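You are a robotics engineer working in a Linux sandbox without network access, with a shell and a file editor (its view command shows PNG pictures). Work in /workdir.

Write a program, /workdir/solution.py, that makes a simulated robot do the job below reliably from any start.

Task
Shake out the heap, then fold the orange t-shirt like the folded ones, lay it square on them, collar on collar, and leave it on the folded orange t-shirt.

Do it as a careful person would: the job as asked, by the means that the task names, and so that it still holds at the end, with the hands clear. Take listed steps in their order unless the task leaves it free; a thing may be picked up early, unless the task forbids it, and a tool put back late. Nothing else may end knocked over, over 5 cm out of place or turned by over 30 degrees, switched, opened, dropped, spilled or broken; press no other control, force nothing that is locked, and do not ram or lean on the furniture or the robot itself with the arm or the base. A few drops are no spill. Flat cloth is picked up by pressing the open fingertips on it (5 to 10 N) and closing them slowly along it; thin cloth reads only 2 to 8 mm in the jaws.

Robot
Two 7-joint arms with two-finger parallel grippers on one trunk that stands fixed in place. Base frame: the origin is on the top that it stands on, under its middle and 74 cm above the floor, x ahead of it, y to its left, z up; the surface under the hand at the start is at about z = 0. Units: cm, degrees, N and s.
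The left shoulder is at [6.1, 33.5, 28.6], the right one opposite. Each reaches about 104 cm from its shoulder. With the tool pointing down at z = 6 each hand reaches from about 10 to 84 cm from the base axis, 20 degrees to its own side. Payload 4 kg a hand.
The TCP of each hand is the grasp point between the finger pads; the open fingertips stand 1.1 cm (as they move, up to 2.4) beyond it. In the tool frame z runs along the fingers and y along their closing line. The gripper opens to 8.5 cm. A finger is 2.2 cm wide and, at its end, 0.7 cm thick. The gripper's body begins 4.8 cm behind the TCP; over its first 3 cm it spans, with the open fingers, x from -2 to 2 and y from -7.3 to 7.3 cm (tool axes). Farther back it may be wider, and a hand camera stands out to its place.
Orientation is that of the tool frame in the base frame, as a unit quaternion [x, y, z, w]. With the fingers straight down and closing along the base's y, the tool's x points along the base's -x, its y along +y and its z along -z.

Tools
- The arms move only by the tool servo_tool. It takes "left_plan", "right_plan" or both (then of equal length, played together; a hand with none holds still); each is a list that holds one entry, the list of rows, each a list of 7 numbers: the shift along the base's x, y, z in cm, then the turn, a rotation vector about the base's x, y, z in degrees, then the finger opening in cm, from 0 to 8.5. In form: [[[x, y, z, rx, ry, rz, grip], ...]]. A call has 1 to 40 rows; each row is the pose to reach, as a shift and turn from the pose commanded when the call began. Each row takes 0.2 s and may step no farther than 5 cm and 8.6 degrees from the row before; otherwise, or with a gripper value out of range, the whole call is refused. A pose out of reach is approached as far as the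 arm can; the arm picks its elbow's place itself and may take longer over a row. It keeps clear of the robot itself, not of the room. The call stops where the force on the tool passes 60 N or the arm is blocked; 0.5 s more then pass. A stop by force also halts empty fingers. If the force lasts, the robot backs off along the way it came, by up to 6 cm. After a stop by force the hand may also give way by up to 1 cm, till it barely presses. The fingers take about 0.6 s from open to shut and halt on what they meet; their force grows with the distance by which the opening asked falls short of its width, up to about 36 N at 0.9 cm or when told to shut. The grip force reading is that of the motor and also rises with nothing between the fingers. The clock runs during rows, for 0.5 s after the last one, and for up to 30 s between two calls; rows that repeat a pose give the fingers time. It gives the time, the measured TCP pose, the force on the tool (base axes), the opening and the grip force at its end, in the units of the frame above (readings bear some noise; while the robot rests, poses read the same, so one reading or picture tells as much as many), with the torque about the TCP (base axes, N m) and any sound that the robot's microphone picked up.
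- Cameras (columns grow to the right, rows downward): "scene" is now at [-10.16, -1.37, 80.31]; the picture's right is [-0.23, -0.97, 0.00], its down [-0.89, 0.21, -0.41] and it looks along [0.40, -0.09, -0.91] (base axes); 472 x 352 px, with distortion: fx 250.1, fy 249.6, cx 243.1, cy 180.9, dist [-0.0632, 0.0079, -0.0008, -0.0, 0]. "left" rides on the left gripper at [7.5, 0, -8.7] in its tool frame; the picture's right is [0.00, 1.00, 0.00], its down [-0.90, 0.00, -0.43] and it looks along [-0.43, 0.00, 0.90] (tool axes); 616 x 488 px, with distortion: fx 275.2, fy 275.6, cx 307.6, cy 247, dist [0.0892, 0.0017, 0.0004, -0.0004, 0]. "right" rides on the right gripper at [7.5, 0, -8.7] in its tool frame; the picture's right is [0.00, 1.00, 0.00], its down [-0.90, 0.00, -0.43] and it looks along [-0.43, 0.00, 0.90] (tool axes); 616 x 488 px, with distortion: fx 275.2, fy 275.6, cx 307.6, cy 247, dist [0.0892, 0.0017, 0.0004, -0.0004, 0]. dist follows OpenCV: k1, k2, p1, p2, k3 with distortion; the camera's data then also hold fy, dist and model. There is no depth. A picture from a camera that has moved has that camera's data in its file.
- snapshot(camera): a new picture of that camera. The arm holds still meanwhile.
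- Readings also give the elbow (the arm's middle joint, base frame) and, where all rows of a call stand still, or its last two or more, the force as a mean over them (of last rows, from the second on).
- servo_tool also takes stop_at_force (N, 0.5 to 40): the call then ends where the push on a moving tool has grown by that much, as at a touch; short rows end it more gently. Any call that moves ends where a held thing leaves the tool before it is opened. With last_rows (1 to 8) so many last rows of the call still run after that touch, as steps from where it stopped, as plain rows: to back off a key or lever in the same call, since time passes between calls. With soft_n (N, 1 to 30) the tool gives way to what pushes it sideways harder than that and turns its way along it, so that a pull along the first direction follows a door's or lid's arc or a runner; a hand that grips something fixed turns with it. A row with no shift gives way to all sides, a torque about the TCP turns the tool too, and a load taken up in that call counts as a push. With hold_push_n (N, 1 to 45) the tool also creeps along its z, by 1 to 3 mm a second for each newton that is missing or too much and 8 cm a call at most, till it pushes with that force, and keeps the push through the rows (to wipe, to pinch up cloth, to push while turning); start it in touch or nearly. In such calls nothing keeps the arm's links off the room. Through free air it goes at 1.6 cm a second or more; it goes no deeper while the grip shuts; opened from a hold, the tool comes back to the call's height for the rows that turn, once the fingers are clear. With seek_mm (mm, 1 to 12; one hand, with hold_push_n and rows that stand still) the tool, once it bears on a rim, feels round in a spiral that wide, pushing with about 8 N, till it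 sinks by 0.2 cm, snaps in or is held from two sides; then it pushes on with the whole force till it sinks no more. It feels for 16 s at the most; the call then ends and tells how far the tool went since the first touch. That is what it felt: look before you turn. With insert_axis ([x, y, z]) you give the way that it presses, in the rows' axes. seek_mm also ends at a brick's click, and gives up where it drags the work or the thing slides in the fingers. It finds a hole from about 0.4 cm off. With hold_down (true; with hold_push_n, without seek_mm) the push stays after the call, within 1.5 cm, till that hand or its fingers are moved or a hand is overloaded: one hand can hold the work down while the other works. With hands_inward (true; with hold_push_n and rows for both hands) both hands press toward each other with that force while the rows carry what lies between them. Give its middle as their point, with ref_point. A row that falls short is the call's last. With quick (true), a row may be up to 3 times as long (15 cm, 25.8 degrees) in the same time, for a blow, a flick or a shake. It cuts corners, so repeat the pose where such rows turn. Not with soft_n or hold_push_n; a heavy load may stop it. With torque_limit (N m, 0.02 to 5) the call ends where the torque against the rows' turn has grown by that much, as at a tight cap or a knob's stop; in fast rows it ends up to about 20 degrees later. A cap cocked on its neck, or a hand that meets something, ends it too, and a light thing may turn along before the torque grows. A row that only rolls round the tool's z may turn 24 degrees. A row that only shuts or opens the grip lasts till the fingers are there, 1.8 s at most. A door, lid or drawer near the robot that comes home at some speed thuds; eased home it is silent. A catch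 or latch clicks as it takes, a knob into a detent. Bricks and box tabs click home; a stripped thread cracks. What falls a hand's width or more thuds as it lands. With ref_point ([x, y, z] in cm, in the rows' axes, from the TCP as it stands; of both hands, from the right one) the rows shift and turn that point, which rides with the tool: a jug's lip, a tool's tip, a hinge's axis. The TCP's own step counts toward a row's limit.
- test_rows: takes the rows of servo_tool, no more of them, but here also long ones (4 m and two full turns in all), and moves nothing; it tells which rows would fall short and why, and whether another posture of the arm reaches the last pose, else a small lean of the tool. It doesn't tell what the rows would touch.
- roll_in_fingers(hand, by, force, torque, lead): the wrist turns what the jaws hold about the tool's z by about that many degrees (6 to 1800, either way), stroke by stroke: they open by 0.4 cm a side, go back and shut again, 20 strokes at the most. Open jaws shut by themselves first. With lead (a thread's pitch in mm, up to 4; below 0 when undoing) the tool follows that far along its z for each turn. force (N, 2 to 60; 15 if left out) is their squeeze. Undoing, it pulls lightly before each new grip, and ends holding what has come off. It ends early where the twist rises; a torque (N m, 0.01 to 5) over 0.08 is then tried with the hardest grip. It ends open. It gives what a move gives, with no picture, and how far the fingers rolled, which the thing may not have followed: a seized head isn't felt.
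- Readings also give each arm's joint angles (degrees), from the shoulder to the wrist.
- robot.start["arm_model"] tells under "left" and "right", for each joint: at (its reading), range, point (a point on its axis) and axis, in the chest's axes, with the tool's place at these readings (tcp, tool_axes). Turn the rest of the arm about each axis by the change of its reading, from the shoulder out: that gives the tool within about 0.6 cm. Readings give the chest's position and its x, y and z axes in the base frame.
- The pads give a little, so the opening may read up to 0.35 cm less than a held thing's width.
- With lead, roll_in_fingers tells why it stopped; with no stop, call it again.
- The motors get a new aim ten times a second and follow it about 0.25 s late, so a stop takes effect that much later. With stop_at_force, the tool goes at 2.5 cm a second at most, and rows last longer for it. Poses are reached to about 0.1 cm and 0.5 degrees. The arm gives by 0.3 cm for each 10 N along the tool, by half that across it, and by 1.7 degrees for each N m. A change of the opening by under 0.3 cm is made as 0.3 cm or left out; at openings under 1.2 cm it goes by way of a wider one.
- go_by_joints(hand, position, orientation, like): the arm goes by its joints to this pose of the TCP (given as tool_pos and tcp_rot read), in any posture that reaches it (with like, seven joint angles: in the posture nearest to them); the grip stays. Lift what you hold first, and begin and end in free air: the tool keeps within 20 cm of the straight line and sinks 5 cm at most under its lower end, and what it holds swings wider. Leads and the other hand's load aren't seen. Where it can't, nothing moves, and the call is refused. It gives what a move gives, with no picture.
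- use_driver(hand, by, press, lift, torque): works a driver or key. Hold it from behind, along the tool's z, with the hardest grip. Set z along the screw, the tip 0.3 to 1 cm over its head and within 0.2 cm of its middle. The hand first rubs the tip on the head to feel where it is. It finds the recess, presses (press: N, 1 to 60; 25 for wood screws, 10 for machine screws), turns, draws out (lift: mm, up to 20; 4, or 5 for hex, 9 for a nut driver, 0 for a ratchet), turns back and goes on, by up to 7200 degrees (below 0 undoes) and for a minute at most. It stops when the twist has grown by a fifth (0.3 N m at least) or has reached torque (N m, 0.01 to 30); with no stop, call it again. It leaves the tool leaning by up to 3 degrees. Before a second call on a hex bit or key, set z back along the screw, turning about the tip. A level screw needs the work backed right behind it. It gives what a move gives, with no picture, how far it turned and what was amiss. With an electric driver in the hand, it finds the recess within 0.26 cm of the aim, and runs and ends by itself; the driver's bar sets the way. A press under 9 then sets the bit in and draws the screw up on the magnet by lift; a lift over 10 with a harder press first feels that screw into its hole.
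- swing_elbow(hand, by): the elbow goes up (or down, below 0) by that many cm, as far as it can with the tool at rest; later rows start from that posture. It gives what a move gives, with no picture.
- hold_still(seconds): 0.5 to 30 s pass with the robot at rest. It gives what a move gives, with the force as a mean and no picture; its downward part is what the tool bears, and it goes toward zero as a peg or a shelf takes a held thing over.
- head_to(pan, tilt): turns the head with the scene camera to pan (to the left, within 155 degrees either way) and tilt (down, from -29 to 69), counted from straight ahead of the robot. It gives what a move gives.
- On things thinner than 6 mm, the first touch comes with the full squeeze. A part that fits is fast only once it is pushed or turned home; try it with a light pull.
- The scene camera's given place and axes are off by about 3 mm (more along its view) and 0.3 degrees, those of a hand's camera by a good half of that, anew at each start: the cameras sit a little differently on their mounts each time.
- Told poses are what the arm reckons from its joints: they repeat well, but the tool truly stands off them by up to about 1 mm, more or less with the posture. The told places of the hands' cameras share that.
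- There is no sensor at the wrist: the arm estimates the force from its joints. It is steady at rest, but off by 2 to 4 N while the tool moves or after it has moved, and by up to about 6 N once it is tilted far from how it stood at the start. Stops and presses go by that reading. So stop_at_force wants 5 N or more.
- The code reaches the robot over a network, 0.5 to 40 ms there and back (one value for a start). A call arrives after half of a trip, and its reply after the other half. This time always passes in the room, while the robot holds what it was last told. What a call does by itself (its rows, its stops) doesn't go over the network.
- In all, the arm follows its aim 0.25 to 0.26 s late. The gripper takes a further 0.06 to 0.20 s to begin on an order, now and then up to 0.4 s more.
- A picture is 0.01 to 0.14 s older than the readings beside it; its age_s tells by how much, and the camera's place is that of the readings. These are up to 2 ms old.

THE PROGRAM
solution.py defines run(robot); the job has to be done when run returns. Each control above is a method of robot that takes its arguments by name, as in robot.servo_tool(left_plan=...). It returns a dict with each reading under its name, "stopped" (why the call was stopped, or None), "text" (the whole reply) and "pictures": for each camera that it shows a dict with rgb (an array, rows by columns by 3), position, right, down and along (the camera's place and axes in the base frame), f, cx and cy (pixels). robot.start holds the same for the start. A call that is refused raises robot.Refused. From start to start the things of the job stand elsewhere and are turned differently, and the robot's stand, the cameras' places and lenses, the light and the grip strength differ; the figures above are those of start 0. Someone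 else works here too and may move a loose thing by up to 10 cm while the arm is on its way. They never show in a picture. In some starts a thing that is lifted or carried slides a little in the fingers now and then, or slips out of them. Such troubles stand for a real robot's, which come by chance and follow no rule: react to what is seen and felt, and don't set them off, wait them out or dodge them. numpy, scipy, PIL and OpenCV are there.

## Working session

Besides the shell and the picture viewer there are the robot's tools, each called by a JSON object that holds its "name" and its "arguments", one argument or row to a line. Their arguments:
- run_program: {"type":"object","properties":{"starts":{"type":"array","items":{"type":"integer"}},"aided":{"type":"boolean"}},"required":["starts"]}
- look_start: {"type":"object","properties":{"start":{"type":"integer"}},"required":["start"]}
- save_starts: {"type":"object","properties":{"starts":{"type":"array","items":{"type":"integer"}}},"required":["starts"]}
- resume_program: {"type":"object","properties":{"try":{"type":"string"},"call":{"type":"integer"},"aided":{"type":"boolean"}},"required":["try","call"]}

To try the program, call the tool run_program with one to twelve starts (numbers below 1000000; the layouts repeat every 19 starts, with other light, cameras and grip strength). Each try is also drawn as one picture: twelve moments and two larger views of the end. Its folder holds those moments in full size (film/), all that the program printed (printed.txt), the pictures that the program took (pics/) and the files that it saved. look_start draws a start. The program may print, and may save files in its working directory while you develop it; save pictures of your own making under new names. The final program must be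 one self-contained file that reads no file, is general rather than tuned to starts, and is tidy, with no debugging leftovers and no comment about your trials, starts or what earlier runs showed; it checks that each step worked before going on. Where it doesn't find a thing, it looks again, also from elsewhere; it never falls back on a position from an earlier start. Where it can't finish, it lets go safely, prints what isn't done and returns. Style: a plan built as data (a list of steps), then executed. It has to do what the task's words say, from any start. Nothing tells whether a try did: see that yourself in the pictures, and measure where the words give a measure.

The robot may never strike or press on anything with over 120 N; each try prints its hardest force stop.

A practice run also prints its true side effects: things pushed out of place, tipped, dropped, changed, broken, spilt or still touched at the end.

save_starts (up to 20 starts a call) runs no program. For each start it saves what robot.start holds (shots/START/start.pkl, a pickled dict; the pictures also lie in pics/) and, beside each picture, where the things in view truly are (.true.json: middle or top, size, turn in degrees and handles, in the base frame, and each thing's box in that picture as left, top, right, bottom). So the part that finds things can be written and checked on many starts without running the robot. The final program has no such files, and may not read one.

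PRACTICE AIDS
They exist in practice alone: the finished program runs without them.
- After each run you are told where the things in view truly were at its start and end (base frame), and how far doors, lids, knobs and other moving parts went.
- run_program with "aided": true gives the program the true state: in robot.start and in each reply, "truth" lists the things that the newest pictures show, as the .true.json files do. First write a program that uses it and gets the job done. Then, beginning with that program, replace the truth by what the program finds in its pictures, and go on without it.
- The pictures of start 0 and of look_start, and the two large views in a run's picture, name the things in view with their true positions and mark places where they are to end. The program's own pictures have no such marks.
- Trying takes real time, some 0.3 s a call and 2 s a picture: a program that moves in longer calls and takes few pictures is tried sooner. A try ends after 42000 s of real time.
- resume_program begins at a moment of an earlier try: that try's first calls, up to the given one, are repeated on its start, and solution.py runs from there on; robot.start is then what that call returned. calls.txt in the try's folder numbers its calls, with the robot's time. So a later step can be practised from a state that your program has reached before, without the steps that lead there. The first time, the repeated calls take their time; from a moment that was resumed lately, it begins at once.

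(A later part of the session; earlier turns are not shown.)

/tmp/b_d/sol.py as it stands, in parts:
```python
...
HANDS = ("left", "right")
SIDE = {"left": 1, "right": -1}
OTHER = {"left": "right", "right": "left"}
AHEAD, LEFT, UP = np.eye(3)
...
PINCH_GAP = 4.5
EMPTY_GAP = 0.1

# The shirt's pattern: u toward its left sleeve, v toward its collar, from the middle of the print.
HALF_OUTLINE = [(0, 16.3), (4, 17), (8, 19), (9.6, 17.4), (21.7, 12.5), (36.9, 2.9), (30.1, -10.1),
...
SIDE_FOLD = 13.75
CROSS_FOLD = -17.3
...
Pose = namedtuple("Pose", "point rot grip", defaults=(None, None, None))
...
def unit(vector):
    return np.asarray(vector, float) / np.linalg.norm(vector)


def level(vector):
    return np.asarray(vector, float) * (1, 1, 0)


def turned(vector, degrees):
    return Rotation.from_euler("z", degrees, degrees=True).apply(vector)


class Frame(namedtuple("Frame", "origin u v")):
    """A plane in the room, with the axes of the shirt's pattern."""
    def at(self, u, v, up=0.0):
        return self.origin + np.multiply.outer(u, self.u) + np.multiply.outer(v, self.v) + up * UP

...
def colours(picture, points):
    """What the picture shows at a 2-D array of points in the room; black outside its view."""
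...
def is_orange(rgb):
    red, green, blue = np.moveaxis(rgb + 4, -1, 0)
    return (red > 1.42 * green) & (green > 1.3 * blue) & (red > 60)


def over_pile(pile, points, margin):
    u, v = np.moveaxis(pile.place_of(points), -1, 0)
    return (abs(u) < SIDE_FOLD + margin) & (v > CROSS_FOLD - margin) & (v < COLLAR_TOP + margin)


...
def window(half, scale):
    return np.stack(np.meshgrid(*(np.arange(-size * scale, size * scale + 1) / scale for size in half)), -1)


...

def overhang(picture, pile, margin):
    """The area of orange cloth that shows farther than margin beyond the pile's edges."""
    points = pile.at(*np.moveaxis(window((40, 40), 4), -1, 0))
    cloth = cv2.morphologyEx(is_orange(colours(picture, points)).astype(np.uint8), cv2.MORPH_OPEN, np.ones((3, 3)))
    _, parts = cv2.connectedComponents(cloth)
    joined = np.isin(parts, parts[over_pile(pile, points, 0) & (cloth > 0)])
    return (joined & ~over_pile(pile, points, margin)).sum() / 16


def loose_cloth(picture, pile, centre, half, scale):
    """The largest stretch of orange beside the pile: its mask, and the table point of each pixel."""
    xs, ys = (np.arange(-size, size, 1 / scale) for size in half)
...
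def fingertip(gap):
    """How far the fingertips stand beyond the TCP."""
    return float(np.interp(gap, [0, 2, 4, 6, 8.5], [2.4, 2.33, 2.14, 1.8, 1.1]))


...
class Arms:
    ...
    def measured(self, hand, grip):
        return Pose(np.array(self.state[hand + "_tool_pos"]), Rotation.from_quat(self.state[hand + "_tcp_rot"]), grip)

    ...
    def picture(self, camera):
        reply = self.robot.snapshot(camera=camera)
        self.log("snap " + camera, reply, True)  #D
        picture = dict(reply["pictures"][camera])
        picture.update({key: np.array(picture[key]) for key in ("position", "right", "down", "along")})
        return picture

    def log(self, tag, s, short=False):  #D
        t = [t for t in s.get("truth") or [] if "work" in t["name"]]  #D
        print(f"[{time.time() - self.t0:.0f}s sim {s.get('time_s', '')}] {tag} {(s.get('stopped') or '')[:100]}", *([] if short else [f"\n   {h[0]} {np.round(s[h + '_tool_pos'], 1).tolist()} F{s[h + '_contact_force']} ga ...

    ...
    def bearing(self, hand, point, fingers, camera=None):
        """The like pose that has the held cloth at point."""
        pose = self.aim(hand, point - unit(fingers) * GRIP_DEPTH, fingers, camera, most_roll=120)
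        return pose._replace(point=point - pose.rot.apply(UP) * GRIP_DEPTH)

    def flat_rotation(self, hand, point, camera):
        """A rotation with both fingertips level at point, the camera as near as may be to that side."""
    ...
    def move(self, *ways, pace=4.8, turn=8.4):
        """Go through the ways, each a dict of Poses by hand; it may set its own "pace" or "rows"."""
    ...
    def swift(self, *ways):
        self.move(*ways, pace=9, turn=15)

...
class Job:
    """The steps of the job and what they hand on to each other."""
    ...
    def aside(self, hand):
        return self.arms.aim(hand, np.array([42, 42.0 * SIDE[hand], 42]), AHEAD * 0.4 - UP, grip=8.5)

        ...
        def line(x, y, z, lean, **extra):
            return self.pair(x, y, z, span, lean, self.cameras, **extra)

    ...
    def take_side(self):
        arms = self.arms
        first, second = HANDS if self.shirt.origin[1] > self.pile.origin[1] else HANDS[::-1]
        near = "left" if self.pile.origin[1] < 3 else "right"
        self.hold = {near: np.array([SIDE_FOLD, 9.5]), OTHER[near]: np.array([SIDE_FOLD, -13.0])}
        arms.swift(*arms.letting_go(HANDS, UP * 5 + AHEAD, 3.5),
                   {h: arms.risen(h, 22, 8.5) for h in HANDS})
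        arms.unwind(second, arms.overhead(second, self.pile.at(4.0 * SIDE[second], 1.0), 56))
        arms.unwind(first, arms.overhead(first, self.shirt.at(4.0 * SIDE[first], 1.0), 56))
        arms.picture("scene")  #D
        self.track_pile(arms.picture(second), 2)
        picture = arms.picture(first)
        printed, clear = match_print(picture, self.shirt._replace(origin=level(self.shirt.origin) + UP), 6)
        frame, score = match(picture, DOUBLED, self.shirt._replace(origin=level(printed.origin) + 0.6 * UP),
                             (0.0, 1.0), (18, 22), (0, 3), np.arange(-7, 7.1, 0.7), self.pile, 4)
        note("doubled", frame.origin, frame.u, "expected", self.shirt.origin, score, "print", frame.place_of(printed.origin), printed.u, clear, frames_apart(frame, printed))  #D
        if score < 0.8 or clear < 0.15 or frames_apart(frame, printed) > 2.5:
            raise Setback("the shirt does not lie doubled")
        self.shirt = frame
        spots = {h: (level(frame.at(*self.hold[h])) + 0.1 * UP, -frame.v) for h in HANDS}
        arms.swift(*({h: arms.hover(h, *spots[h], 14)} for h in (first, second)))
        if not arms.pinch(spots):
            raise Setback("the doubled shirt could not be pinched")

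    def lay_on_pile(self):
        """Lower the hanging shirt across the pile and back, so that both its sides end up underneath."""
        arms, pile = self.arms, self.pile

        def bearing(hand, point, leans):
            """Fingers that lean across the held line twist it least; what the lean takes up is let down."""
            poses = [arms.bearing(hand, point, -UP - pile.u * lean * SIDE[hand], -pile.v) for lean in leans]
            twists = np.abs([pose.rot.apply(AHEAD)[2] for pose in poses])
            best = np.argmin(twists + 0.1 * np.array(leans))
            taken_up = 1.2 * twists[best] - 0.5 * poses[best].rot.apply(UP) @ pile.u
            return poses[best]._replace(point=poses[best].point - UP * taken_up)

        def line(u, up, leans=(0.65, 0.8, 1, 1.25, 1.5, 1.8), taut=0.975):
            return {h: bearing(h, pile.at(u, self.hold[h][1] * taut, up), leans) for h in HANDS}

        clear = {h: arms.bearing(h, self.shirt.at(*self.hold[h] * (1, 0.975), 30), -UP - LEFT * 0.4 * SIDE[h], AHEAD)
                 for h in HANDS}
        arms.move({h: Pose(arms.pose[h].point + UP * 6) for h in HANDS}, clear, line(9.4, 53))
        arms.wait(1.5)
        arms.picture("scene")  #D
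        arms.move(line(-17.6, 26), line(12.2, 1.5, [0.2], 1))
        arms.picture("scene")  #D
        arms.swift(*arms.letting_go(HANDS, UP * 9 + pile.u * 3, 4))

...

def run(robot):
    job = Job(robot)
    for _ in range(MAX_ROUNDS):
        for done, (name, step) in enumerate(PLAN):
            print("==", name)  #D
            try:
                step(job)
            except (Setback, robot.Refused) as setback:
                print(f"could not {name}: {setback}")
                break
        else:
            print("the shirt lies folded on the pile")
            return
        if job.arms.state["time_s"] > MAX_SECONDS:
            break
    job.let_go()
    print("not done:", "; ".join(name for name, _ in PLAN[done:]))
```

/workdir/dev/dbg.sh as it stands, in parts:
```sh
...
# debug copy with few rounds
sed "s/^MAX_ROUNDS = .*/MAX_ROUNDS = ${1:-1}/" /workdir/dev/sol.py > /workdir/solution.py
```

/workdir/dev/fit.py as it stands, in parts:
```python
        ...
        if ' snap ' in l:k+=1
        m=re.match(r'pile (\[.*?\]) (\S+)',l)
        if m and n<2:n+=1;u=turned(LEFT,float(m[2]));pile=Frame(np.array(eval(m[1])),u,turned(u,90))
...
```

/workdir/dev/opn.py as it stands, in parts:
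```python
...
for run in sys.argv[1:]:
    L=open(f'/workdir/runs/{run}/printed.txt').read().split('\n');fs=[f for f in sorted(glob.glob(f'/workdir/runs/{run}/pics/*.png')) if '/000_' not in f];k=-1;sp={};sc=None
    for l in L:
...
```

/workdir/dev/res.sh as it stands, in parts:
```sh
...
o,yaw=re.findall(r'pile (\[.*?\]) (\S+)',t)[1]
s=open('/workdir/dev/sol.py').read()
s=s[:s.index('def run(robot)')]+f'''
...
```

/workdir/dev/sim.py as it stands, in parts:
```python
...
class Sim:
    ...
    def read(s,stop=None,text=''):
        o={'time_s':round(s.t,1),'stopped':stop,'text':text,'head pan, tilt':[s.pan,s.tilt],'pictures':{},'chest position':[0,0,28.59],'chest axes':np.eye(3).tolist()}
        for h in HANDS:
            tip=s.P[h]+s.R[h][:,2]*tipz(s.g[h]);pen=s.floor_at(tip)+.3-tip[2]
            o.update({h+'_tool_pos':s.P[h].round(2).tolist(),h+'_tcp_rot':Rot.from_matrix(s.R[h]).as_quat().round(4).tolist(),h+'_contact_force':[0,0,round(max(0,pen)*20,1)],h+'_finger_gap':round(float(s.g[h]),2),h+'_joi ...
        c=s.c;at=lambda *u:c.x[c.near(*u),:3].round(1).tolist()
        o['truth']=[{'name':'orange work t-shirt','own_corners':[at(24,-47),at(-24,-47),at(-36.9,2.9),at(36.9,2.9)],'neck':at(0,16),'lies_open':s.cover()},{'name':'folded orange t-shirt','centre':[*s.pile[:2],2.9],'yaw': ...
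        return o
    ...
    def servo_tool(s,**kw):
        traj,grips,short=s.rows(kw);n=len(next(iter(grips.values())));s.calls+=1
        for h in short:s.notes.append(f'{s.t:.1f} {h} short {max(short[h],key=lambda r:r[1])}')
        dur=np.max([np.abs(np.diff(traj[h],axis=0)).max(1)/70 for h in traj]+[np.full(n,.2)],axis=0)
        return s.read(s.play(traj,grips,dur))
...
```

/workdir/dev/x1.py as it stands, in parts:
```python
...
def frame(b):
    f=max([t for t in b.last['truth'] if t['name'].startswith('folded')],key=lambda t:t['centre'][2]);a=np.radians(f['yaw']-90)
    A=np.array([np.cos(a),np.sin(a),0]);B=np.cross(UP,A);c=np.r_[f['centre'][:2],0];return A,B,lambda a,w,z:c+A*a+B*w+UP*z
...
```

```bash
cd /workdir; (python3 dev/k1.py "range(19)" side pile > /tmp/k_old.txt 2>&1 &) ; sleep 3; python3 - <<'E'
s=open('/workdir/dev/sol.py').read()
def rep(a,b):
    global s
    assert s.count(a)==1,a
    s=s.replace(a,b)
rep('''EMPTY_GAP = 0.1
''','''EMPTY_GAP = 0.1
DOUBLE_GAP = 0.38                        # the least gap round a pleat of the doubled shirt
''')
rep('''def overhang(picture, pile, margin):
    """The area of orange cloth that shows farther than margin beyond the pile's edges."""
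    points = pile.at(*np.moveaxis(window((40, 40), 4), -1, 0))
    cloth = cv2.morphologyEx(is_orange(colours(picture, points)).astype(np.uint8), cv2.MORPH_OPEN, np.ones((3, 3)))
    _, parts = cv2.connectedComponents(cloth)
    joined = np.isin(parts, parts[over_pile(pile, points, 0) & (cloth > 0)])
    return (joined & ~over_pile(pile, points, margin)).sum() / 16
''','''def overhang(picture, pile, margin):
    """The area of orange or white cloth that shows farther than margin beyond the pile's edges."""
    points = pile.at(*np.moveaxis(window((40, 40), 4), -1, 0), 1.0)
    rgb = colours(picture, points)
    table = np.median(rgb[over_pile(pile, points, 9) & ~over_pile(pile, points, 3)], axis=0)
    red, _, blue = np.moveaxis(rgb / (table + 1), -1, 0)
    cloth = (is_orange(rgb) | (blue > 1.15) & (blue > 1.2 * red)).astype(np.uint8)
    _, parts = cv2.connectedComponents(cv2.dilate(cloth, np.ones((4, 4))))
    joined = (cloth > 0) & np.isin(parts, parts[over_pile(pile, points, 0) & (cloth > 0)])
    return (joined & ~over_pile(pile, points, margin)).sum() / 16
''')
rep('''np.array([SIDE_FOLD, 9.5]), OTHER[near]: np.array([SIDE_FOLD, -13.0])}''','''np.array([SIDE_FOLD, 7.0]), OTHER[near]: np.array([SIDE_FOLD, -13.8])}''')
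rep('''        def line(u, up, leans=(0.65, 0.8, 1, 1.25, 1.5, 1.8), taut=0.975):
            return {h: bearing(h, pile.at(u, self.hold[h][1] * taut, up), leans) for h in HANDS}
''','''        def line(u, v, up, leans=(0.65, 0.8, 1, 1.25, 1.5, 1.8), taut=0.975):
            return {h: bearing(h, pile.at(u, v + self.hold[h][1] * taut, up), leans) for h in HANDS}
''')
rep('''        arms.move({h: Pose(arms.pose[h].point + UP * 6) for h in HANDS}, clear, line(9.4, 53))
''','''        arms.move({h: Pose(arms.pose[h].point + UP * 6) for h in HANDS}, clear)  #D
        arms.move(line(9.4, 1.3, 53))  #D
''')
rep('''arms.move(line(-17.6, 26), line(12.2, 1.5, [0.2], 1))''','''arms.move(line(-17.6, 1.3, 26), line(12.2, 0.4, 1.5, [0.2], 1))''')
open('/workdir/dev/sol.py','w').write(s)
E
python3 dev/k1.py "range(19)" side pile > /tmp/k_new.txt 2>&1; sleep 2; cut -c1-200 /tmp/k_old.txt; echo; cut -c1-200 /tmp/k_new.txt
```

```text
 0 |pile c7.3 xz [[0.01, 0.58], [0.04, 0.44], [0.07, 0.27], [0.05, 0.16], [0.02, 0.05]] near left sum -25
 1 |pile c7.6 xz [[0.57, -0.0], [0.3, -0.0], [0.0, -0.0], [0.0, -0.0], [0.0, -0.0]] near right sum 21
 2 |side c5.7 |pile c6.5 xz [[0.42, 0.0], [0.21, 0.0], [0.0, 0.0], [0.0, 0.0], [-0.0, 0.0]] near left sum -6
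 3 |pile c8.8 xz [[0.0, 0.27], [0.0, 0.14], [0.0, 0.0], [0.0, 0.0], [0.0, 0.0]] near left sum -3
 4 |pile c9.1 xz [[0.36, 0.01], [0.18, 0.0], [0.0, 0.0], [0.0, 0.0], [0.0, 0.0]] near right sum 10
 5 |pile c7.9 xz [[0.01, 0.53], [0.02, 0.37], [0.03, 0.19], [0.02, 0.11], [0.0, 0.02]] near left sum -25
 6 |side l4=137 |pile c9.1 xz [[0.0, 0.33], [0.0, 0.22], [-0.0, 0.1], [-0.0, 0.06], [0.0, 0.01]] near left sum 6
 7 |side r4=137 c5.1 |pile c7.5 xz [[0.0, 0.0], [0.0, 0.0], [0.0, 0.0], [0.0, 0.0], [0.0, 0.0]] near right sum 1
 8 |pile c9.1 xz [[0.0, 0.42], [0.01, 0.29], [0.01, 0.15], [0.01, 0.08], [0.0, 0.02]] near left sum -2
 9 |pile c9.1 xz [[0.46, 0.0], [0.24, 0.0], [0.0, -0.0], [0.0, 0.0], [0.0, 0.0]] near right sum 12
10 |side r4=137 c4.6 |pile c7.6 xz [[0.0, 0.01], [0.0, 0.0], [0.0, 0.0], [0.0, 0.0], [0.0, 0.0]] near right sum -1
11 |pile c9.1 xz [[0.0, 0.1], [0.0, 0.05], [0.0, 0.0], [0.0, 0.0], [0.0, 0.0]] near left sum 0
12 |pile c9.1 xz [[0.0, 0.42], [0.01, 0.29], [0.01, 0.16], [0.01, 0.09], [0.0, 0.02]] near left sum -13
13 |side c4.4 |pile c5.1 c5.1 xz [[0.09, 0.0], [0.05, 0.0], [0.0, 0.0], [-0.0, 0.0], [-0.0, 0.0]] near left sum -14
14 |pile c9.1 xz [[0.01, 0.5], [0.01, 0.38], [0.0, 0.26], [0.0, 0.14], [-0.0, 0.03]] near left sum -16
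15 |pile c9.1 xz [[0.0, 0.28], [0.0, 0.17], [0.0, 0.05], [0.0, 0.03], [0.0, 0.01]] near left sum -1
16 |side c5.6 |pile c5.7 c5.7 xz [[-0.0, 0.01], [-0.0, 0.01], [-0.0, 0.0], [-0.05, 0.0], [-0.1, 0.0]] near left sum -6
17 |pile c9.1 xz [[0.02, 0.37], [0.01, 0.24], [-0.0, 0.1], [-0.0, 0.06], [0.0, 0.01]] near left sum -15
18 |pile c9.1 xz [[-0.0, 0.23], [0.0, 0.12], [0.01, 0.0], [0.0, 0.0], [0.0, 0.0]] near left sum 0

 0 |side c5.9 |pile c7.4 xz [[0.01, 0.6], [0.03, 0.44], [0.06, 0.26], [0.04, 0.15], [0.01, 0.05]] near left sum -25
 1 |pile c7.2 xz [[0.56, -0.0], [0.29, 0.0], [0.0, 0.0], [0.0, 0.0], [0.0, 0.0]] near right sum 21
 2 |side c5.9 |pile c7.4 xz [[0.38, 0.0], [0.19, 0.0], [0.0, 0.0], [0.0, 0.0], [0.0, 0.0]] near left sum -6
 3 |side c5.5 |pile c7.4 xz [[0.0, 0.26], [0.0, 0.13], [0.01, 0.0], [0.01, 0.0], [0.0, 0.0]] near left sum -3
 4 |pile c7.4 xz [[0.35, 0.02], [0.18, 0.01], [0.0, 0.0], [0.0, 0.0], [0.0, 0.0]] near right sum 10
 5 |side c5.8 |pile c7.4 xz [[0.02, 0.54], [0.03, 0.38], [0.05, 0.2], [0.03, 0.11], [0.0, 0.02]] near left sum -25
 6 |pile c7.4 xz [[0.01, 0.34], [0.01, 0.22], [0.0, 0.08], [0.0, 0.05], [0.0, 0.01]] near left sum 6
 7 |side r4=137 c3.6 |pile c5.8 c5.8 xz [[0.0, 0.02], [0.0, 0.01], [0.0, 0.0], [0.0, 0.0], [0.0, 0.0]] near right sum 1
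 8 |pile c7.4 xz [[0.01, 0.4], [0.01, 0.27], [0.02, 0.14], [0.01, 0.08], [0.0, 0.02]] near left sum -2
 9 |side c5.4 |pile c7.4 xz [[0.45, 0.01], [0.23, 0.0], [0.0, 0.0], [0.0, 0.0], [0.0, 0.0]] near right sum 12
10 |side r4=137 c3.2 |pile c5.8 c5.8 xz [[0.0, 0.0], [0.0, 0.0], [0.0, 0.0], [0.0, 0.0], [0.0, 0.0]] near right sum -1
11 |pile c7.4 xz [[0.0, 0.09], [0.01, 0.05], [0.01, 0.0], [0.01, 0.0], [0.0, 0.0]] near left sum 0
12 |pile c7.4 xz [[0.0, 0.43], [0.0, 0.29], [0.0, 0.14], [0.0, 0.08], [0.0, 0.02]] near left sum -13
13 |side c4.5 |pile c6.7 xz [[0.04, 0.02], [0.02, 0.01], [0.0, 0.0], [0.0, 0.0], [0.0, 0.0]] near left sum -14
14 |pile c7.4 xz [[0.02, 0.49], [0.01, 0.37], [0.01, 0.25], [0.01, 0.14], [0.0, 0.03]] near left sum -16
15 |pile c7.4 xz [[0.0, 0.25], [0.0, 0.14], [0.0, 0.03], [0.0, 0.02], [0.0, 0.0]] near left sum -1
16 |pile c6.3 xz [[-0.0, 0.0], [-0.0, 0.0], [-0.0, 0.0], [-0.05, 0.0], [-0.1, 0.0]] near left sum -6
17 |pile c7.4 xz [[0.0, 0.38], [0.0, 0.24], [0.0, 0.1], [0.0, 0.06], [-0.0, 0.01]] near left sum -15
18 |pile c7.4 xz [[0.01, 0.24], [0.01, 0.12], [0.02, 0.0], [0.01, 0.0], [0.0, 0.0]] near left sum 0
```

```bash
cd /workdir; cat > dev/res.sh <<'E'
#!/bin/bash
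# res.sh RUN... : solution.py that resumes any of the RUNs just after the middle pinch
python3 - "$@" <<'P'
import sys,re
piles={}
for run in sys.argv[1:]:
    t=open(f'/workdir/runs/{run}/printed.txt').read()
    o,yaw=re.findall(r'pile (\[.*?\]) (\S+)',t)[1]
    l=re.findall(r'   l (\[.*?\])',t[:t.rindex('== lay it down doubled')])[-1]
    piles[tuple(eval(l))]=(eval(o),float(yaw))
s=open('/workdir/dev/sol.py').read()
s=s[:s.index('def run(robot)')]+f'''
def run(robot):
    job = Job(robot); a = job.arms; piles = {piles}
    o, yaw = piles[min(piles, key=lambda p: np.linalg.norm(a.pose["left"].point - p))]
    u = turned(LEFT, yaw); job.pile = Frame(np.array(o), u, turned(u, 90))
    job.hold = {{h: np.array([22.0 * SIDE[h], CROSS_FOLD + 0.7]) for h in HANDS}}
    job.cameras = {{h: LEFT * np.sign(a.pose[h].rot.apply(AHEAD)[1]) for h in HANDS}}
    a.pose = {{h: a.pose[h]._replace(grip=0) for h in HANDS}}; a.holding = set(HANDS)
    print("pile", o, yaw, job.cameras)
    try:
        for step in (Job.lay_doubled, Job.take_side, Job.lay_on_pile, Job.check):
            print("==", step.__name__); step(job)
    except Setback as e: print("SETBACK", e)
'''
open('/workdir/solution.py','w').write(s);print(piles)
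P
E
dev/res.sh 017_start25 017_start49; for r in 017_start25 017_start49; do echo $r; awk '/== take it by its middle/{p=1} /== take it along/{p=0} p' runs/$r/printed.txt | grep -E "^\[|middle|==" | cut -c1-80; grep -E " (7[0-9]|8[0-9]|9[0-2])\.[0-9] s" runs/$r/calls.txt | tr '\n' ';'; echo; done; python3 -m py_compile solution.py
```

```text
{(37.2, 41.9, 2.6): ([48.8, -23.17, 3.7], 4.3), (36.8, 38.2, 2.7): ([45.7, -28.06, 3.7], -12.8)}
017_start25
== take it by its middle
[1360s sim 72.8] 6 rows  
[1367s sim 75.7] joints  
[1374s sim 78.8] joints  
[1375s sim ] snap scene 
[1376s sim ] snap left 
middle left [37.19, 41.8, 0.0] 0.92 0.9
[1377s sim ] snap right 
middle right [36.68, -1.58, 0.0] 0.92 0.9
[1392s sim 80.8] 5 rows  
[1433s sim 82.4] 3 rows  
== lay it down doubled
[1601s sim 88.5] 27 rows  
63 72.8 s servo_tool;64 75.7 s go_by_joints;65 78.8 s go_by_joints;66 78.8 s snapshot;67 78.9 s snapshot;68 79.0 s snapshot;69 79.1 s test_rows;70 80.8 s servo_tool;71 80.8 s test_rows;72 82.4 s servo_tool;73 82.5 s test_rows;74 88.5 s servo_tool;75 88.5 s test_rows;76 92.0 s servo_tool;
017_start49
== take it by its middle
[1256s sim 70.8] 6 rows  
[1267s sim 76.7] joints  
[1276s sim 80.1] joints  
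[1277s sim ] snap scene 
[1278s sim ] snap left 
middle left [36.86, 38.31, 0.0] 0.91 0.9
[1279s sim ] snap right 
middle right [36.21, -4.87, 0.0] 0.91 0.9
[1296s sim 82.0] 5 rows  
[1329s sim 83.2] 3 rows  
== lay it down doubled
[1540s sim 91.3] 27 rows  
60 70.8 s servo_tool;61 76.7 s go_by_joints;62 80.1 s go_by_joints;63 80.2 s snapshot;64 80.2 s snapshot;65 80.3 s snapshot;66 80.4 s test_rows;67 82.0 s servo_tool;68 82.0 s test_rows;69 83.2 s servo_tool;70 83.3 s test_rows;71 91.3 s servo_tool;72 91.3 s test_rows;
```

{"name": "resume_program", "arguments": {
  "try": "017_start49",
  "call": 69,
  "aided": true
}}

```text
start 49: the program ran to its end; ended at 135 s after 33 calls; force stops 0; side effects: none; picture: runs/018_start49/film.png
truly, at the start (base frame, cm): pile top [45.3, -27.8, 3.5], turned 77.0 degrees; orange work t-shirt middle [39.3, 31.9, 4.4], its own corners (two of the hem, then the upper outer ends) [[38.2, 41.3, 0.4], [41.3, 30.9, 0.2], [26.2, 39.5, 1.2], [45.1, 39.0, 0.1]], the middle of its top edge [36.6, 20.7, 0.4], 12% lying open; folded orange t-shirt middle [45.6, -28.0, 2.9], turned 78.0 degrees; folded orange t-shirt middle [45.2, -28.5, 0.9], turned 75.0 degrees
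truly, at the end (base frame, cm): pile top [45.3, -27.8, 3.5], turned 77.0 degrees; orange work t-shirt middle [45.7, -28.3, 5.2], its own corners (two of the hem, then the upper outer ends) [[30.3, -28.2, 4.1], [35.0, -20.5, 4.4], [40.6, -33.8, 5.0], [42.2, -23.0, 4.0]], the middle of its top edge [28.6, -25.7, 4.2], 26% lying open
14s sim 113.8] 4 rows  
   l [33.3, 14.7, 2.6] F[-1.6, 1.0, 14.8] gap 4.63 q[27, 34, -9, 128, 16, 18, -51] 
   r [54.1, 15.0, 2.7] F[-1.4, 0.8, 4.3] gap 4.52 q[42, 65, -12, 51, 16, 62, -53]
push {'left': 15.0, 'right': 3.6999999999999997}
[445s sim 114.5] 1 rows  
   l [33.3, 14.7, 2.6] F[-0.8, 0.7, 9.0] gap 4.56 q[27, 34, -9, 128, 16, 18, -51] 
   r [54.1, 15.0, 2.6] F[-1.3, 1.0, 6.5] gap 4.52 q[42, 65, -12, 51, 16, 62, -53]
push {'left': 9.2, 'right': 5.9}
[493s sim 115.7] 3 rows  
   l [33.4, 14.7, 2.9] F[1.2, 1.5, 5.9] gap 0.8 q[27, 34, -9, 128, 16, 19, -51] 
   r [54.1, 15.0, 2.9] F[0.0, 1.2, 3.7] gap 0.6 q[42, 65, -12, 51, 16, 63, -53]
== lay_on_pile
[631s sim 119.1] 7 rows  
   l [33.4, 15.5, 32.5] F[-0.1, -1.1, 0.9] gap 0.69 q[-11, -2, -22, 109, -23, 70, -4] 
   r [53.7, 14.2, 32.4] F[-0.2, 2.9, 1.1] gap 0.52 q[28, 44, -24, 46, 0, 77, -44]
[745s sim 121.8] 10 rows  
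   l [40.2, -15.6, 57.5] F[0.3, 2.8, -1.1] gap 0.64 q[17, 27, -32, 47, -29, 82, -34] 
   r [59.2, -23.3, 58.0] F[0.0, 4.8, -1.0] gap 0.48 q[-38, 31, -39, 51, -42, 91, -13]
[828s sim ] snap scene  T [[33.3, -16.8, 16.8], [34.3, -15.9, 48.3], [45.3, -15.3, 37.1], [43.5, -21.4, 8.7]] [29.8, -17.5, 43.1] 0.07
[1001s sim 127.8] 17 rows  
   l [41.3, -14.2, 7.4] F[-1.7, -0.3, 4.8] gap 0.69 q[42, 48, -11, 82, -2, 44, -35] 
   r [61.5, -19.6, 7.4] F[-1.0, -0.8, 4.9] gap 0.48 q[-1, 48, -15, 83, 1, 46, -23]
[1003s sim ] snap scene  T [[30.3, -28.2, 4.1], [35.0, -20.4, 4.3], [40.6, -33.7, 5.0], [42.2, -23.0, 4.0]] [28.8, -25.5, 4.2] 0.25
[1142s sim 130.8] 5 rows  
   l [41.9, -11.1, 16.0] F[0.0, -0.8, 0.4] gap 4.05 q[39, 39, -12, 81, -2, 54, -34] 
   r [62.0, -16.6, 16.3] F[-0.3, 1.6, -0.1] gap 3.96 q[3, 42, -15, 75, 0, 59, -26]
== check
[1153s sim 132.9] 7 rows  
   l [42.0, 42.1, 42.0] F[-0.7, 1.2, 0.2] gap 8.53 q[1, -8, 18, 97, -4, 70, 0] 
   r [42.0, -41.9, 42.1] F[-0.5, 2.3, 1.6] gap 8.53 q[-24, -7, -3, 96, -9, 71, 5]
[1162s sim 134.9] joints  
   l [42.0, 42.0, 42.0] F[0.0, 0.9, -0.7] gap 8.53 q[1, -8, 18, 97, -4, 70, 0] 
   r [38.9, -28.3, 48.1] F[-1.1, 0.1, -0.5] gap 8.53 q[1, -3, -7, 78, 0, 95, -4]
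[1164s sim ] snap right  T [[30.3, -28.2, 4.1], [35.0, -20.5, 4.4], [40.6, -33.8, 5.0], [42.2, -23.0, 4.0]] [28.6, -25.7, 4.2] 0.26
[1165s sim ] snap scene  T [[30.3, -28.2, 4.1], [35.0, -20.5, 4.4], [40.6, -33.8, 5.0], [42.2, -23.0, 4.0]] [28.6, -25.7, 4.2] 0.26
check [-0.5, 1.0] [0.22, 0.98, 0.0] [0.22, 0.98, 0.0] 0.25 1.12 [np.float64(0.0), np.float64(0.0), np.float64(0.0), np.float64(0.0)]
```

{"name": "resume_program", "arguments": {
  "try": "017_start25",
  "call": 72,
  "aided": true
}}

```text
start 25: the program ran to its end; ended at 129 s after 33 calls; force stops 0; side effects: none; picture: runs/019_start25/film.png
truly, at the start (base frame, cm): pile top [47.8, -23.2, 3.5], turned 94.0 degrees; orange work t-shirt middle [30.2, 30.7, 4.4], its own corners (two of the hem, then the upper outer ends) [[28.4, 40.0, 0.4], [32.2, 29.9, 0.2], [16.6, 37.5, 1.2], [35.4, 38.2, 0.1]], the middle of its top edge [28.1, 19.4, 0.4], 12% lying open; folded orange t-shirt middle [48.2, -23.3, 2.9], turned 95.0 degrees; folded orange t-shirt middle [47.8, -24.2, 0.9], turned 93.0 degrees
truly, at the end (base frame, cm): pile top [47.8, -23.2, 3.5], turned 94.0 degrees; orange work t-shirt middle [53.6, -23.4, 5.9], its own corners (two of the hem, then the upper outer ends) [[52.6, -11.1, 4.1], [57.2, -26.3, 6.0], [46.5, -30.2, 5.0], [45.2, -16.4, 4.0]], the middle of its top edge [32.3, -26.1, 4.1], 26% lying open
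 gap 4.56 q[32, 34, -4, 130, 8, 16, -43] 
   r [53.1, 15.6, 2.6] F[-3.1, 0.1, 7.2] gap 4.56 q[43, 64, -10, 52, 13, 62, -52]
push {'left': 15.899999999999999, 'right': 5.300000000000001}
[409s sim 106.9] 1 rows  
   l [32.4, 15.0, 2.6] F[-2.4, 1.6, 7.1] gap 4.51 q[32, 34, -4, 130, 8, 16, -43] 
   r [53.1, 15.6, 2.6] F[-2.7, 0.3, 7.2] gap 4.56 q[43, 64, -10, 52, 13, 62, -52]
push {'left': 10.3, 'right': 5.300000000000001}
[484s sim 108.6] 3 rows  
   l [32.4, 15.0, 2.9] F[-1.3, 3.1, 2.0] gap 0.4 q[31, 33, -4, 130, 8, 17, -43] 
   r [53.1, 15.7, 2.9] F[-1.9, 1.6, 3.8] gap 0.4 q[43, 64, -10, 52, 14, 62, -53]
== lay_on_pile
[584s sim 111.3] 7 rows  
   l [32.6, 15.8, 32.4] F[-0.6, 2.8, -3.6] gap 0.4 q[3, -4, -8, 111, -23, 70, -4] 
   r [53.0, 14.8, 32.4] F[-0.5, 1.2, -1.8] gap 0.35 q[29, 43, -22, 46, 0, 78, -44]
[675s sim 114.4] 9 rows  
   l [39.8, -13.1, 57.9] F[-2.5, 3.5, -3.1] gap 0.4 q[28, 19, -20, 47, -17, 83, -53] 
   r [60.1, -14.5, 57.7] F[2.4, 2.2, -3.8] gap 0.32 q[-27, 36, -45, 45, -35, 88, 2]
[757s sim ] snap scene  T [[52.5, -11.6, 8.6], [57.9, -8.2, 27.2], [45.0, -12.2, 36.7], [46.1, -18.6, 8.1]] [31.2, -15.8, 41.9] 0.1
[967s sim 120.4] 17 rows  
   l [40.5, -11.1, 7.1] F[-2.7, 1.3, -1.5] gap 0.4 q[43, 43, -8, 92, -3, 36, -51] 
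   r [61.3, -10.3, 7.4] F[0.1, -0.5, 1.7] gap 0.32 q[8, 52, -17, 74, 3, 53, -16]
[969s sim ] snap scene  T [[52.6, -11.1, 4.1], [57.3, -26.2, 6.0], [46.6, -30.2, 5.2], [45.2, -16.4, 4.0]] [32.3, -26.1, 4.1] 0.26
[1066s sim 123.2] 5 rows  
   l [40.2, -8.2, 16.0] F[-1.6, 1.3, -1.5] gap 4.0 q[40, 33, -9, 91, -3, 47, -49] 
   r [61.1, -7.4, 16.2] F[-1.2, 0.2, -0.1] gap 4.03 q[11, 46, -17, 67, 2, 64, -19]
== check
[1077s sim 125.9] 7 rows  
   l [42.0, 42.0, 41.9] F[-2.6, 1.6, -1.4] gap 8.51 q[5, -8, 21, 97, -3, 70, -1] 
   r [42.1, -42.0, 42.0] F[-0.9, 1.9, -0.1] gap 8.51 q[-22, -7, -1, 96, -8, 70, 4]
[1088s sim 129.1] joints  
   l [42.0, 42.0, 41.9] F[-2.5, 1.7, -1.5] gap 8.51 q[5, -8, 21, 97, -3, 70, -1] 
   r [42.0, -23.9, 48.2] F[-1.0, 0.8, -0.4] gap 8.51 q[13, 2, -2, 74, 2, 94, -8]
[1090s sim ] snap right  T [[52.6, -11.1, 4.1], [57.2, -26.3, 6.0], [46.5, -30.2, 5.0], [45.2, -16.4, 4.0]] [32.3, -26.1, 4.1] 0.26
[1091s sim ] snap scene  T [[52.6, -11.1, 4.1], [57.2, -26.3, 6.0], [46.5, -30.2, 5.0], [45.2, -16.4, 4.0]] [32.3, -26.1, 4.1] 0.26
check [0.25, 0.25] [-0.07, 1.0, 0.0] [-0.07, 1.0, 0.0] 0.3 0.35 [np.float64(21.125), np.float64(11.4375), np.float64(3.0), np.float64(0.5)]
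SETBACK the shirt sticks out over the pile
```

```bash
cd /workdir; cat runs/019_start25/calls.txt | sed -n '68,100p' | tr '\n' ';'; echo; head -40 runs/019_start25/printed.txt | cut -c1-200; python3 dev/meas.py 018_start49 019_start25 017_start25 017_start49
```

```text
68 79.0 s snapshot;69 79.1 s test_rows;70 80.8 s servo_tool;71 80.8 s test_rows;72 82.4 s servo_tool;73 82.5 s test_rows;74 89.2 s servo_tool;75 89.2 s test_rows;76 92.7 s servo_tool;77 97.3 s go_by_joints;78 101.3 s go_by_joints;79 101.4 s snapshot;80 101.4 s snapshot;81 101.5 s snapshot;82 101.8 s test_rows;83 104.8 s servo_tool;84 104.9 s test_rows;85 106.2 s servo_tool;86 106.2 s test_rows;87 106.9 s servo_tool;88 107.0 s test_rows;89 108.6 s servo_tool;90 108.6 s test_rows;91 111.3 s servo_tool;92 111.3 s test_rows;93 114.4 s servo_tool;94 116.4 s hold_still;95 116.5 s snapshot;96 116.5 s test_rows;97 120.4 s servo_tool;98 120.5 s snapshot;99 120.5 s test_rows;100 123.2 s servo_tool;
pile [48.8, -23.17, 3.7] 4.3 {'left': array([0., 1., 0.]), 'right': array([0., 1., 0.])}
== lay_doubled
[260s sim 89.2] 27 rows  
   l [55.7, 24.4, 4.1] F[-1.3, 2.5, -2.1] gap 0.35 q[12, 60, 27, 70, -38, 82, -64] 
   r [55.8, -19.8, 7.7] F[0.9, -0.8, 0.6] gap 0.35 q[-6, 58, -21, 67, -3, 76, 86]
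== take_side
[316s sim 92.7] 8 rows  
   l [55.8, 24.4, 21.8] F[-2.3, 2.3, -1.9] gap 8.48 q[46, 27, 53, 102, -33, 49, -63] 
   r [55.8, -19.8, 21.8] F[0.5, 1.4, -1.0] gap 8.51 q[2, 23, -17, 99, 10, 43, 73]
[328s sim 97.3] joints  
   l [55.8, 24.4, 21.8] F[-2.2, 2.4, -1.9] gap 8.48 q[46, 27, 53, 102, -33, 49, -63] 
   r [42.2, -27.7, 46.1] F[0.9, 1.5, -0.1] gap 8.51 q[4, 1, -5, 78, 1, 91, -4]
[340s sim 101.3] joints  
   l [31.3, 8.4, 46.1] F[-1.7, 0.4, -2.1] gap 8.48 q[34, 0, -13, 80, 4, 92, -27] 
   r [42.3, -27.7, 46.1] F[0.9, 1.6, -0.2] gap 8.51 q[4, 1, -5, 78, 1, 91, -4]
[341s sim ] snap scene  T [[28.0, -18.2, 0.2], [25.5, 24.1, 0.2], [36.7, 25.6, 0.1], [34.6, -26.8, 7.0]] [22.6, 0.8, 0.2] 0.49
[342s sim ] snap right  T [[28.0, -18.2, 0.2], [25.5, 24.1, 0.2], [36.7, 25.6, 0.1], [34.6, -26.8, 7.0]] [22.6, 0.8, 0.2] 0.49
pile [48.55, -23.17, 3.7] 5.8 0.74 0.77
[344s sim ] snap left  T [[28.0, -18.2, 0.2], [25.5, 24.1, 0.2], [36.7, 25.6, 0.1], [34.6, -26.8, 7.0]] [22.6, 0.8, 0.2] 0.49
doubled [39.73, 1.48, 0.6] [-0.02, 1.0, 0.0] expected [37.7, 2.38, 0.3] 0.97 print [-0.02, 0.0] [-0.03, 1.0, 0.0] 0.32 0.27
[353s sim 104.8] 11 rows  
   l [32.4, 15.1, 14.1] F[-2.6, 1.2, -3.2] gap 4.51 q[28, 16, -8, 124, 4, 40, -39] 
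   r [52.2, 15.5, 14.1] F[-0.3, 0.2, 1.9] gap 4.51 q[44, 57, -12, 47, 13, 75, -52]
[378s sim 106.2] 4 rows  
   l [32.4, 15.0, 2.5] F[-2.8, 2.5, 12.7] gap 4.56 q[32, 34, -4, 130, 8, 16, -43] 
   r [53.1, 15.6, 2.6] F[-3.1, 0.1, 7.2] gap 4.56 q[43, 64, -10, 52, 13, 62, -52]
push {'left': 15.899999999999999, 'right': 5.300000000000001}
[409s sim 106.9] 1 rows  
   l [32.4, 15.0, 2.6] F[-2.4, 1.6, 7.1] gap 4.51 q[32, 34, -4, 130, 8, 16, -43] 
   r [53.1, 15.6, 2.6] F[-2.7, 0.3, 7.2] gap 4.56 q[43, 64, -10, 52, 13, 62, -52]
push {'left': 10.3, 'right': 5.300000000000001}
[484s sim 108.6] 3 rows  
   l [32.4, 15.0, 2.9] F[-1.3, 3.1, 2.0] gap 0.4 q[31, 33, -4, 130, 8, 17, -43] 
   r [53.1, 15.7, 2.9] F[-1.9, 1.6, 3.8] gap 0.4 q[43, 64, -10, 52, 14, 62, -53]
== lay_on_pile
[584s sim 111.3] 7 rows  
   l [32.6, 15.8, 32.4] F[-0.6, 2.8, -3.6] gap 0.4 q[3, -4, -8, 111, -23, 70, -4] 
   r [53.0, 14.8, 32.4] F[-0.5, 1.2, -1.8] gap 0.35 q[29, 43, -22, 46, 0, 78, -44]
[675s sim 114.4] 9 rows  
   l [39.8, -13.1, 57.9] F[-2.5, 3.5, -3.1] gap 0.4 q[28, 19, -20, 47, -17, 83, -53] 
018_start49 along -18.9..16.8 across -14.0..13.8 | far [16.7 16.8 16.7] left [13.8 13.7 13.7] right [-13.7 -14.  -13.7]
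019_start25 along -17.7..20.1 across -13.6..13.9 | far [17.3 18.2 18.2] left [13.8 13.9 13.7] right [-13.4 -13.  -13.6]
017_start25 along -17.2..19.2 across -13.7..14.1 | far [18.3 18.3 19.2] left [13.8 14.  13.8] right [-13.4 -13.  -13.7]
017_start49 along -18.7..17.3 across -13.7..14.0 | far [16.6 16.7 17.2] left [13.7 14.  13.4] right [-13.6 -13.1 -13.7]
{'name': 'folded orange t-shirt', 'centre': [45.6, -28.0, 2.9], 'size': [28.6, 37.2, 2.0], 'yaw': 78.0, 'tilt': 0, 'foot_top_z': [2.0, 3.9], 'box': [253, 101, 319, 170]}
```

View /workdir/pics/a.png

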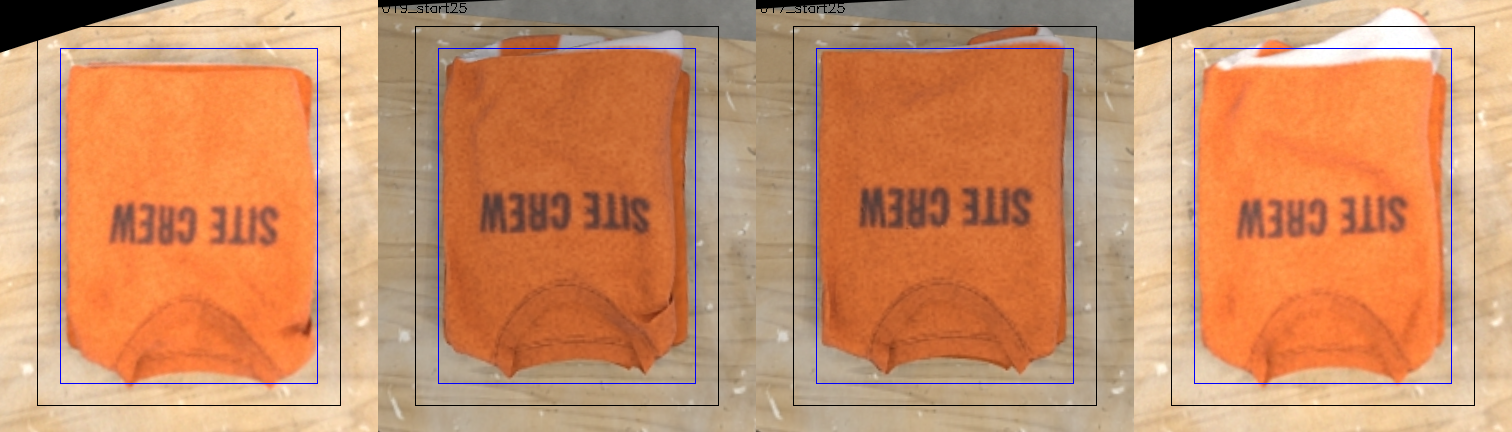

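```bash
cd /workdir
python3 - <<'P'
s=open('/workdir/dev/sol.py').read()
s=s[:s.index('def run(robot)')]+'''
def trial(a, spots, opening, force, gaps, rise, hold=False):
    rots = {h: a.flat_rotation(h, *spots[h]) for h in spots}
    sunk = {h: -0.05 for h in spots}
    def touch(gap, up=0.0, **extra):
        return {**extra, **{h: Pose(spots[h][0] - rot.apply([0, 0, fingertip(gap)]) + UP * (up - sunk[h] + abs(rot.apply(AHEAD)[2])), rot, gap) for h, rot in rots.items()}}
    a.swift(touch(opening, 2.5))
    free = {h: a.push(h) for h in spots}
    a.swift(touch(opening, pace=1.05))
    for _ in range(3):
        push = {h: a.push(h) - free[h] for h in spots}
        if hold or all(abs(f - force) < 2.5 for f in push.values()): break
        for h, f in push.items(): sunk[h] += np.clip((force - f) * 0.03, -1, 0.25)
        a.move(touch(opening))
    push = {h: a.push(h) - free[h] for h in spots}
    if hold:
        a.state = a.robot.servo_tool(hold_push_n=force, **{h + "_plan": [[[0, 0, 0, 0, 0, 0, g] for g in gaps]] for h in spots})
        a.log("hold", a.state); a.pose = {h: a.measured(h, 0) for h in spots}
    else:
        a.move(*[touch(g, rise * (g == 0)) for g in gaps])
    print("RESULT", opening, force, len(gaps), rise, hold, "push", np.round(list(push.values()), 1), "after", np.round([a.push(h) - free[h] for h in spots], 1), "gaps", [a.state[h + "_finger_gap"] for h in spots], flush=True)
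    a.move(*[touch(g) for g in (1.5, 3, opening)], touch(opening, 2.5))

def run(robot):
    job = Job(robot); a = job.arms
    a.pose = {h: a.pose[h]._replace(grip=4.5) for h in HANDS}
    u = unit([-0.02, 1, 0]); frame = Frame(np.array([39.73, 1.48, 0.6]), u, turned(u, 90))
    slow = [4, 3.5, 3, 2.5, 2, 1.6, 1.25, 0]
    for at, args in ((13.75, (4.5, 8, slow, 0)), (8.3, (4.5, 8, [3, 1.5, 0], 0.1)), (2.8, (4.5, 15, slow, 0)),
                     (19, (4.5, 15, [3, 1.5, 0], 0)), (-3.5, (6.5, 8, [6, 5.5, 5, 4.5] + slow, 0)), (11, (4.5, 8, slow, 0, True))):
        spots = {h: (level(frame.at(at, v)) + 0.1 * UP, -frame.v) for h, v in (("left", 7.0), ("right", -13.8))}
        trial(a, spots, *args)
    a.swift({h: job.aside(h) for h in HANDS}); a.picture("scene")
'''
open('/workdir/solution.py','w').write(s)
P
python3 -m py_compile solution.py
```

```text
(no output)
```

{"name": "resume_program", "arguments": {
  "try": "019_start25",
  "call": 83,
  "aided": true
}}

```text
start 25: the program ran to its end; ended at 185 s after 72 calls; force stops 0; side effects: none; picture: runs/020_start25/film.png
truly, at the start (base frame, cm): pile top [47.8, -23.2, 3.5], turned 94.0 degrees; orange work t-shirt middle [30.2, 30.7, 4.4], its own corners (two of the hem, then the upper outer ends) [[28.4, 40.0, 0.4], [32.2, 29.9, 0.2], [16.6, 37.5, 1.2], [35.4, 38.2, 0.1]], the middle of its top edge [28.1, 19.4, 0.4], 12% lying open; folded orange t-shirt middle [48.2, -23.3, 2.9], turned 95.0 degrees; folded orange t-shirt middle [47.8, -24.2, 0.9], turned 93.0 degrees
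truly, at the end (base frame, cm): pile top [47.7, -24.1, 3.5], turned 93.0 degrees; orange work t-shirt middle [42.5, -2.2, 2.2], its own corners (two of the hem, then the upper outer ends) [[28.6, -18.6, 0.6], [35.6, 20.5, 0.2], [47.1, 14.9, 0.1], [35.9, -27.3, 6.9]], the middle of its top edge [25.5, 3.4, 0.3], 36% lying open; folded orange t-shirt middle [48.0, -24.2, 2.9], turned 94.0 degrees; folded orange t-shirt middle [47.7, -24.9, 0.9], turned 92.0 degrees
9] F[0.3, 0.3, 19.4] gap 0.61 q[52, 66, -3, 49, 14, 58, -58]
RESULT 4.5 15 3 0 False push [14.  11.5] after [11.7 17.7] gaps [0.72, 0.61]
[1393s sim 151.5] 4 rows  
   l [32.3, 20.3, 4.5] F[-2.6, 0.7, -1.4] gap 4.48 q[22, 29, -4, 135, 7, 17, -34] 
   r [52.6, 20.6, 3.2] F[-0.8, 0.2, -0.5] gap 4.32 q[52, 66, -3, 48, 14, 60, -58]
[1452s sim 153.5] 3 rows  
   l [32.8, -2.0, 4.3] F[-2.0, 1.4, -0.6] gap 6.48 q[52, 39, -1, 107, 1, 34, -54] 
   r [53.6, -1.7, 4.4] F[0.9, 1.3, 1.2] gap 6.53 q[28, 51, -10, 79, 10, 51, -39]
[1495s sim 154.7] 3 rows  
   l [32.9, -2.0, 2.3] F[-3.1, 3.9, 10.5] gap 6.64 q[52, 42, 0, 107, 1, 32, -55] 
   r [53.8, -1.7, 2.4] F[0.0, 0.9, 9.9] gap 6.72 q[29, 53, -9, 79, 10, 48, -40]
[1536s sim 155.9] 1 rows  
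   l [32.9, -2.0, 2.3] F[-3.5, 3.8, 8.3] gap 6.59 q[52, 42, 0, 107, 1, 32, -55] 
   r [53.8, -1.7, 2.3] F[-0.7, 1.4, 9.7] gap 6.59 q[28, 53, -9, 79, 10, 48, -39]
[1900s sim 164.5] 12 rows  
   l [33.0, -2.2, 3.0] F[-1.1, 2.6, 8.9] gap 0.8 q[52, 41, -1, 107, 1, 32, -54] 
   r [53.7, -1.8, 2.9] F[-1.5, 0.9, 7.0] gap 0.48 q[28, 52, -9, 79, 10, 49, -39]
RESULT 6.5 8 12 0 False push [8.9 8.5] after [9.5 5.8] gaps [0.8, 0.48]
[2053s sim 168.2] 4 rows  
   l [32.8, -2.1, 4.3] F[-1.0, 2.4, -2.0] gap 6.48 q[52, 39, -1, 107, 1, 34, -54] 
   r [53.6, -1.7, 4.4] F[-1.9, 0.5, 0.0] gap 6.48 q[28, 51, -9, 78, 9, 51, -39]
[2100s sim 170.0] 2 rows  
   l [32.4, 12.3, 4.7] F[-2.2, 1.4, -1.2] gap 4.48 q[36, 31, -2, 126, 2, 23, -41] 
   r [53.4, 12.7, 4.8] F[-1.1, 1.0, 0.4] gap 4.48 q[41, 62, -8, 52, 8, 66, -47]
[2130s sim 171.1] 3 rows  
   l [32.6, 11.9, 2.7] F[-3.6, 0.0, 11.5] gap 4.64 q[36, 34, -2, 127, 2, 18, -41] 
   r [53.4, 12.7, 2.4] F[-2.4, 1.6, 4.2] gap 4.51 q[41, 64, -8, 53, 8, 64, -47]
[2396s sim 178.8] hold  
   l [32.7, 12.1, 3.0] F[-2.7, 0.3, 8.1] gap 0.67 q[36, 34, -2, 127, 3, 19, -41] 
   r [53.5, 12.7, 2.6] F[-1.9, 0.1, 9.1] gap 0.13 q[41, 63, -8, 54, 8, 63, -47]
RESULT 4.5 8 8 0 True push [12.7  3.8] after [9.3 8.7] gaps [0.67, 0.13]
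[2463s sim 181.4] 4 rows  
   l [32.3, 12.6, 4.3] F[-1.8, 1.2, -3.1] gap 4.35 q[36, 32, -2, 127, 2, 22, -41] 
   r [53.0, 12.8, 4.1] F[-0.2, 1.2, 0.3] gap 4.48 q[41, 63, -8, 52, 8, 66, -46]
[2482s sim 184.6] 8 rows  
   l [41.8, 42.3, 41.6] F[-3.0, 0.6, -1.1] gap 8.51 q[6, -8, 22, 98, -2, 70, -2] 
   r [41.8, -41.8, 41.4] F[-2.0, 1.6, -0.2] gap 8.48 q[-1, -8, 16, 98, -4, 70, 0]
[2483s sim ] snap scene  T [[28.6, -18.6, 0.6], [35.6, 20.5, 0.2], [47.1, 14.9, 0.1], [35.9, -27.3, 6.9]] [25.5, 3.4, 0.3] 0.36
```

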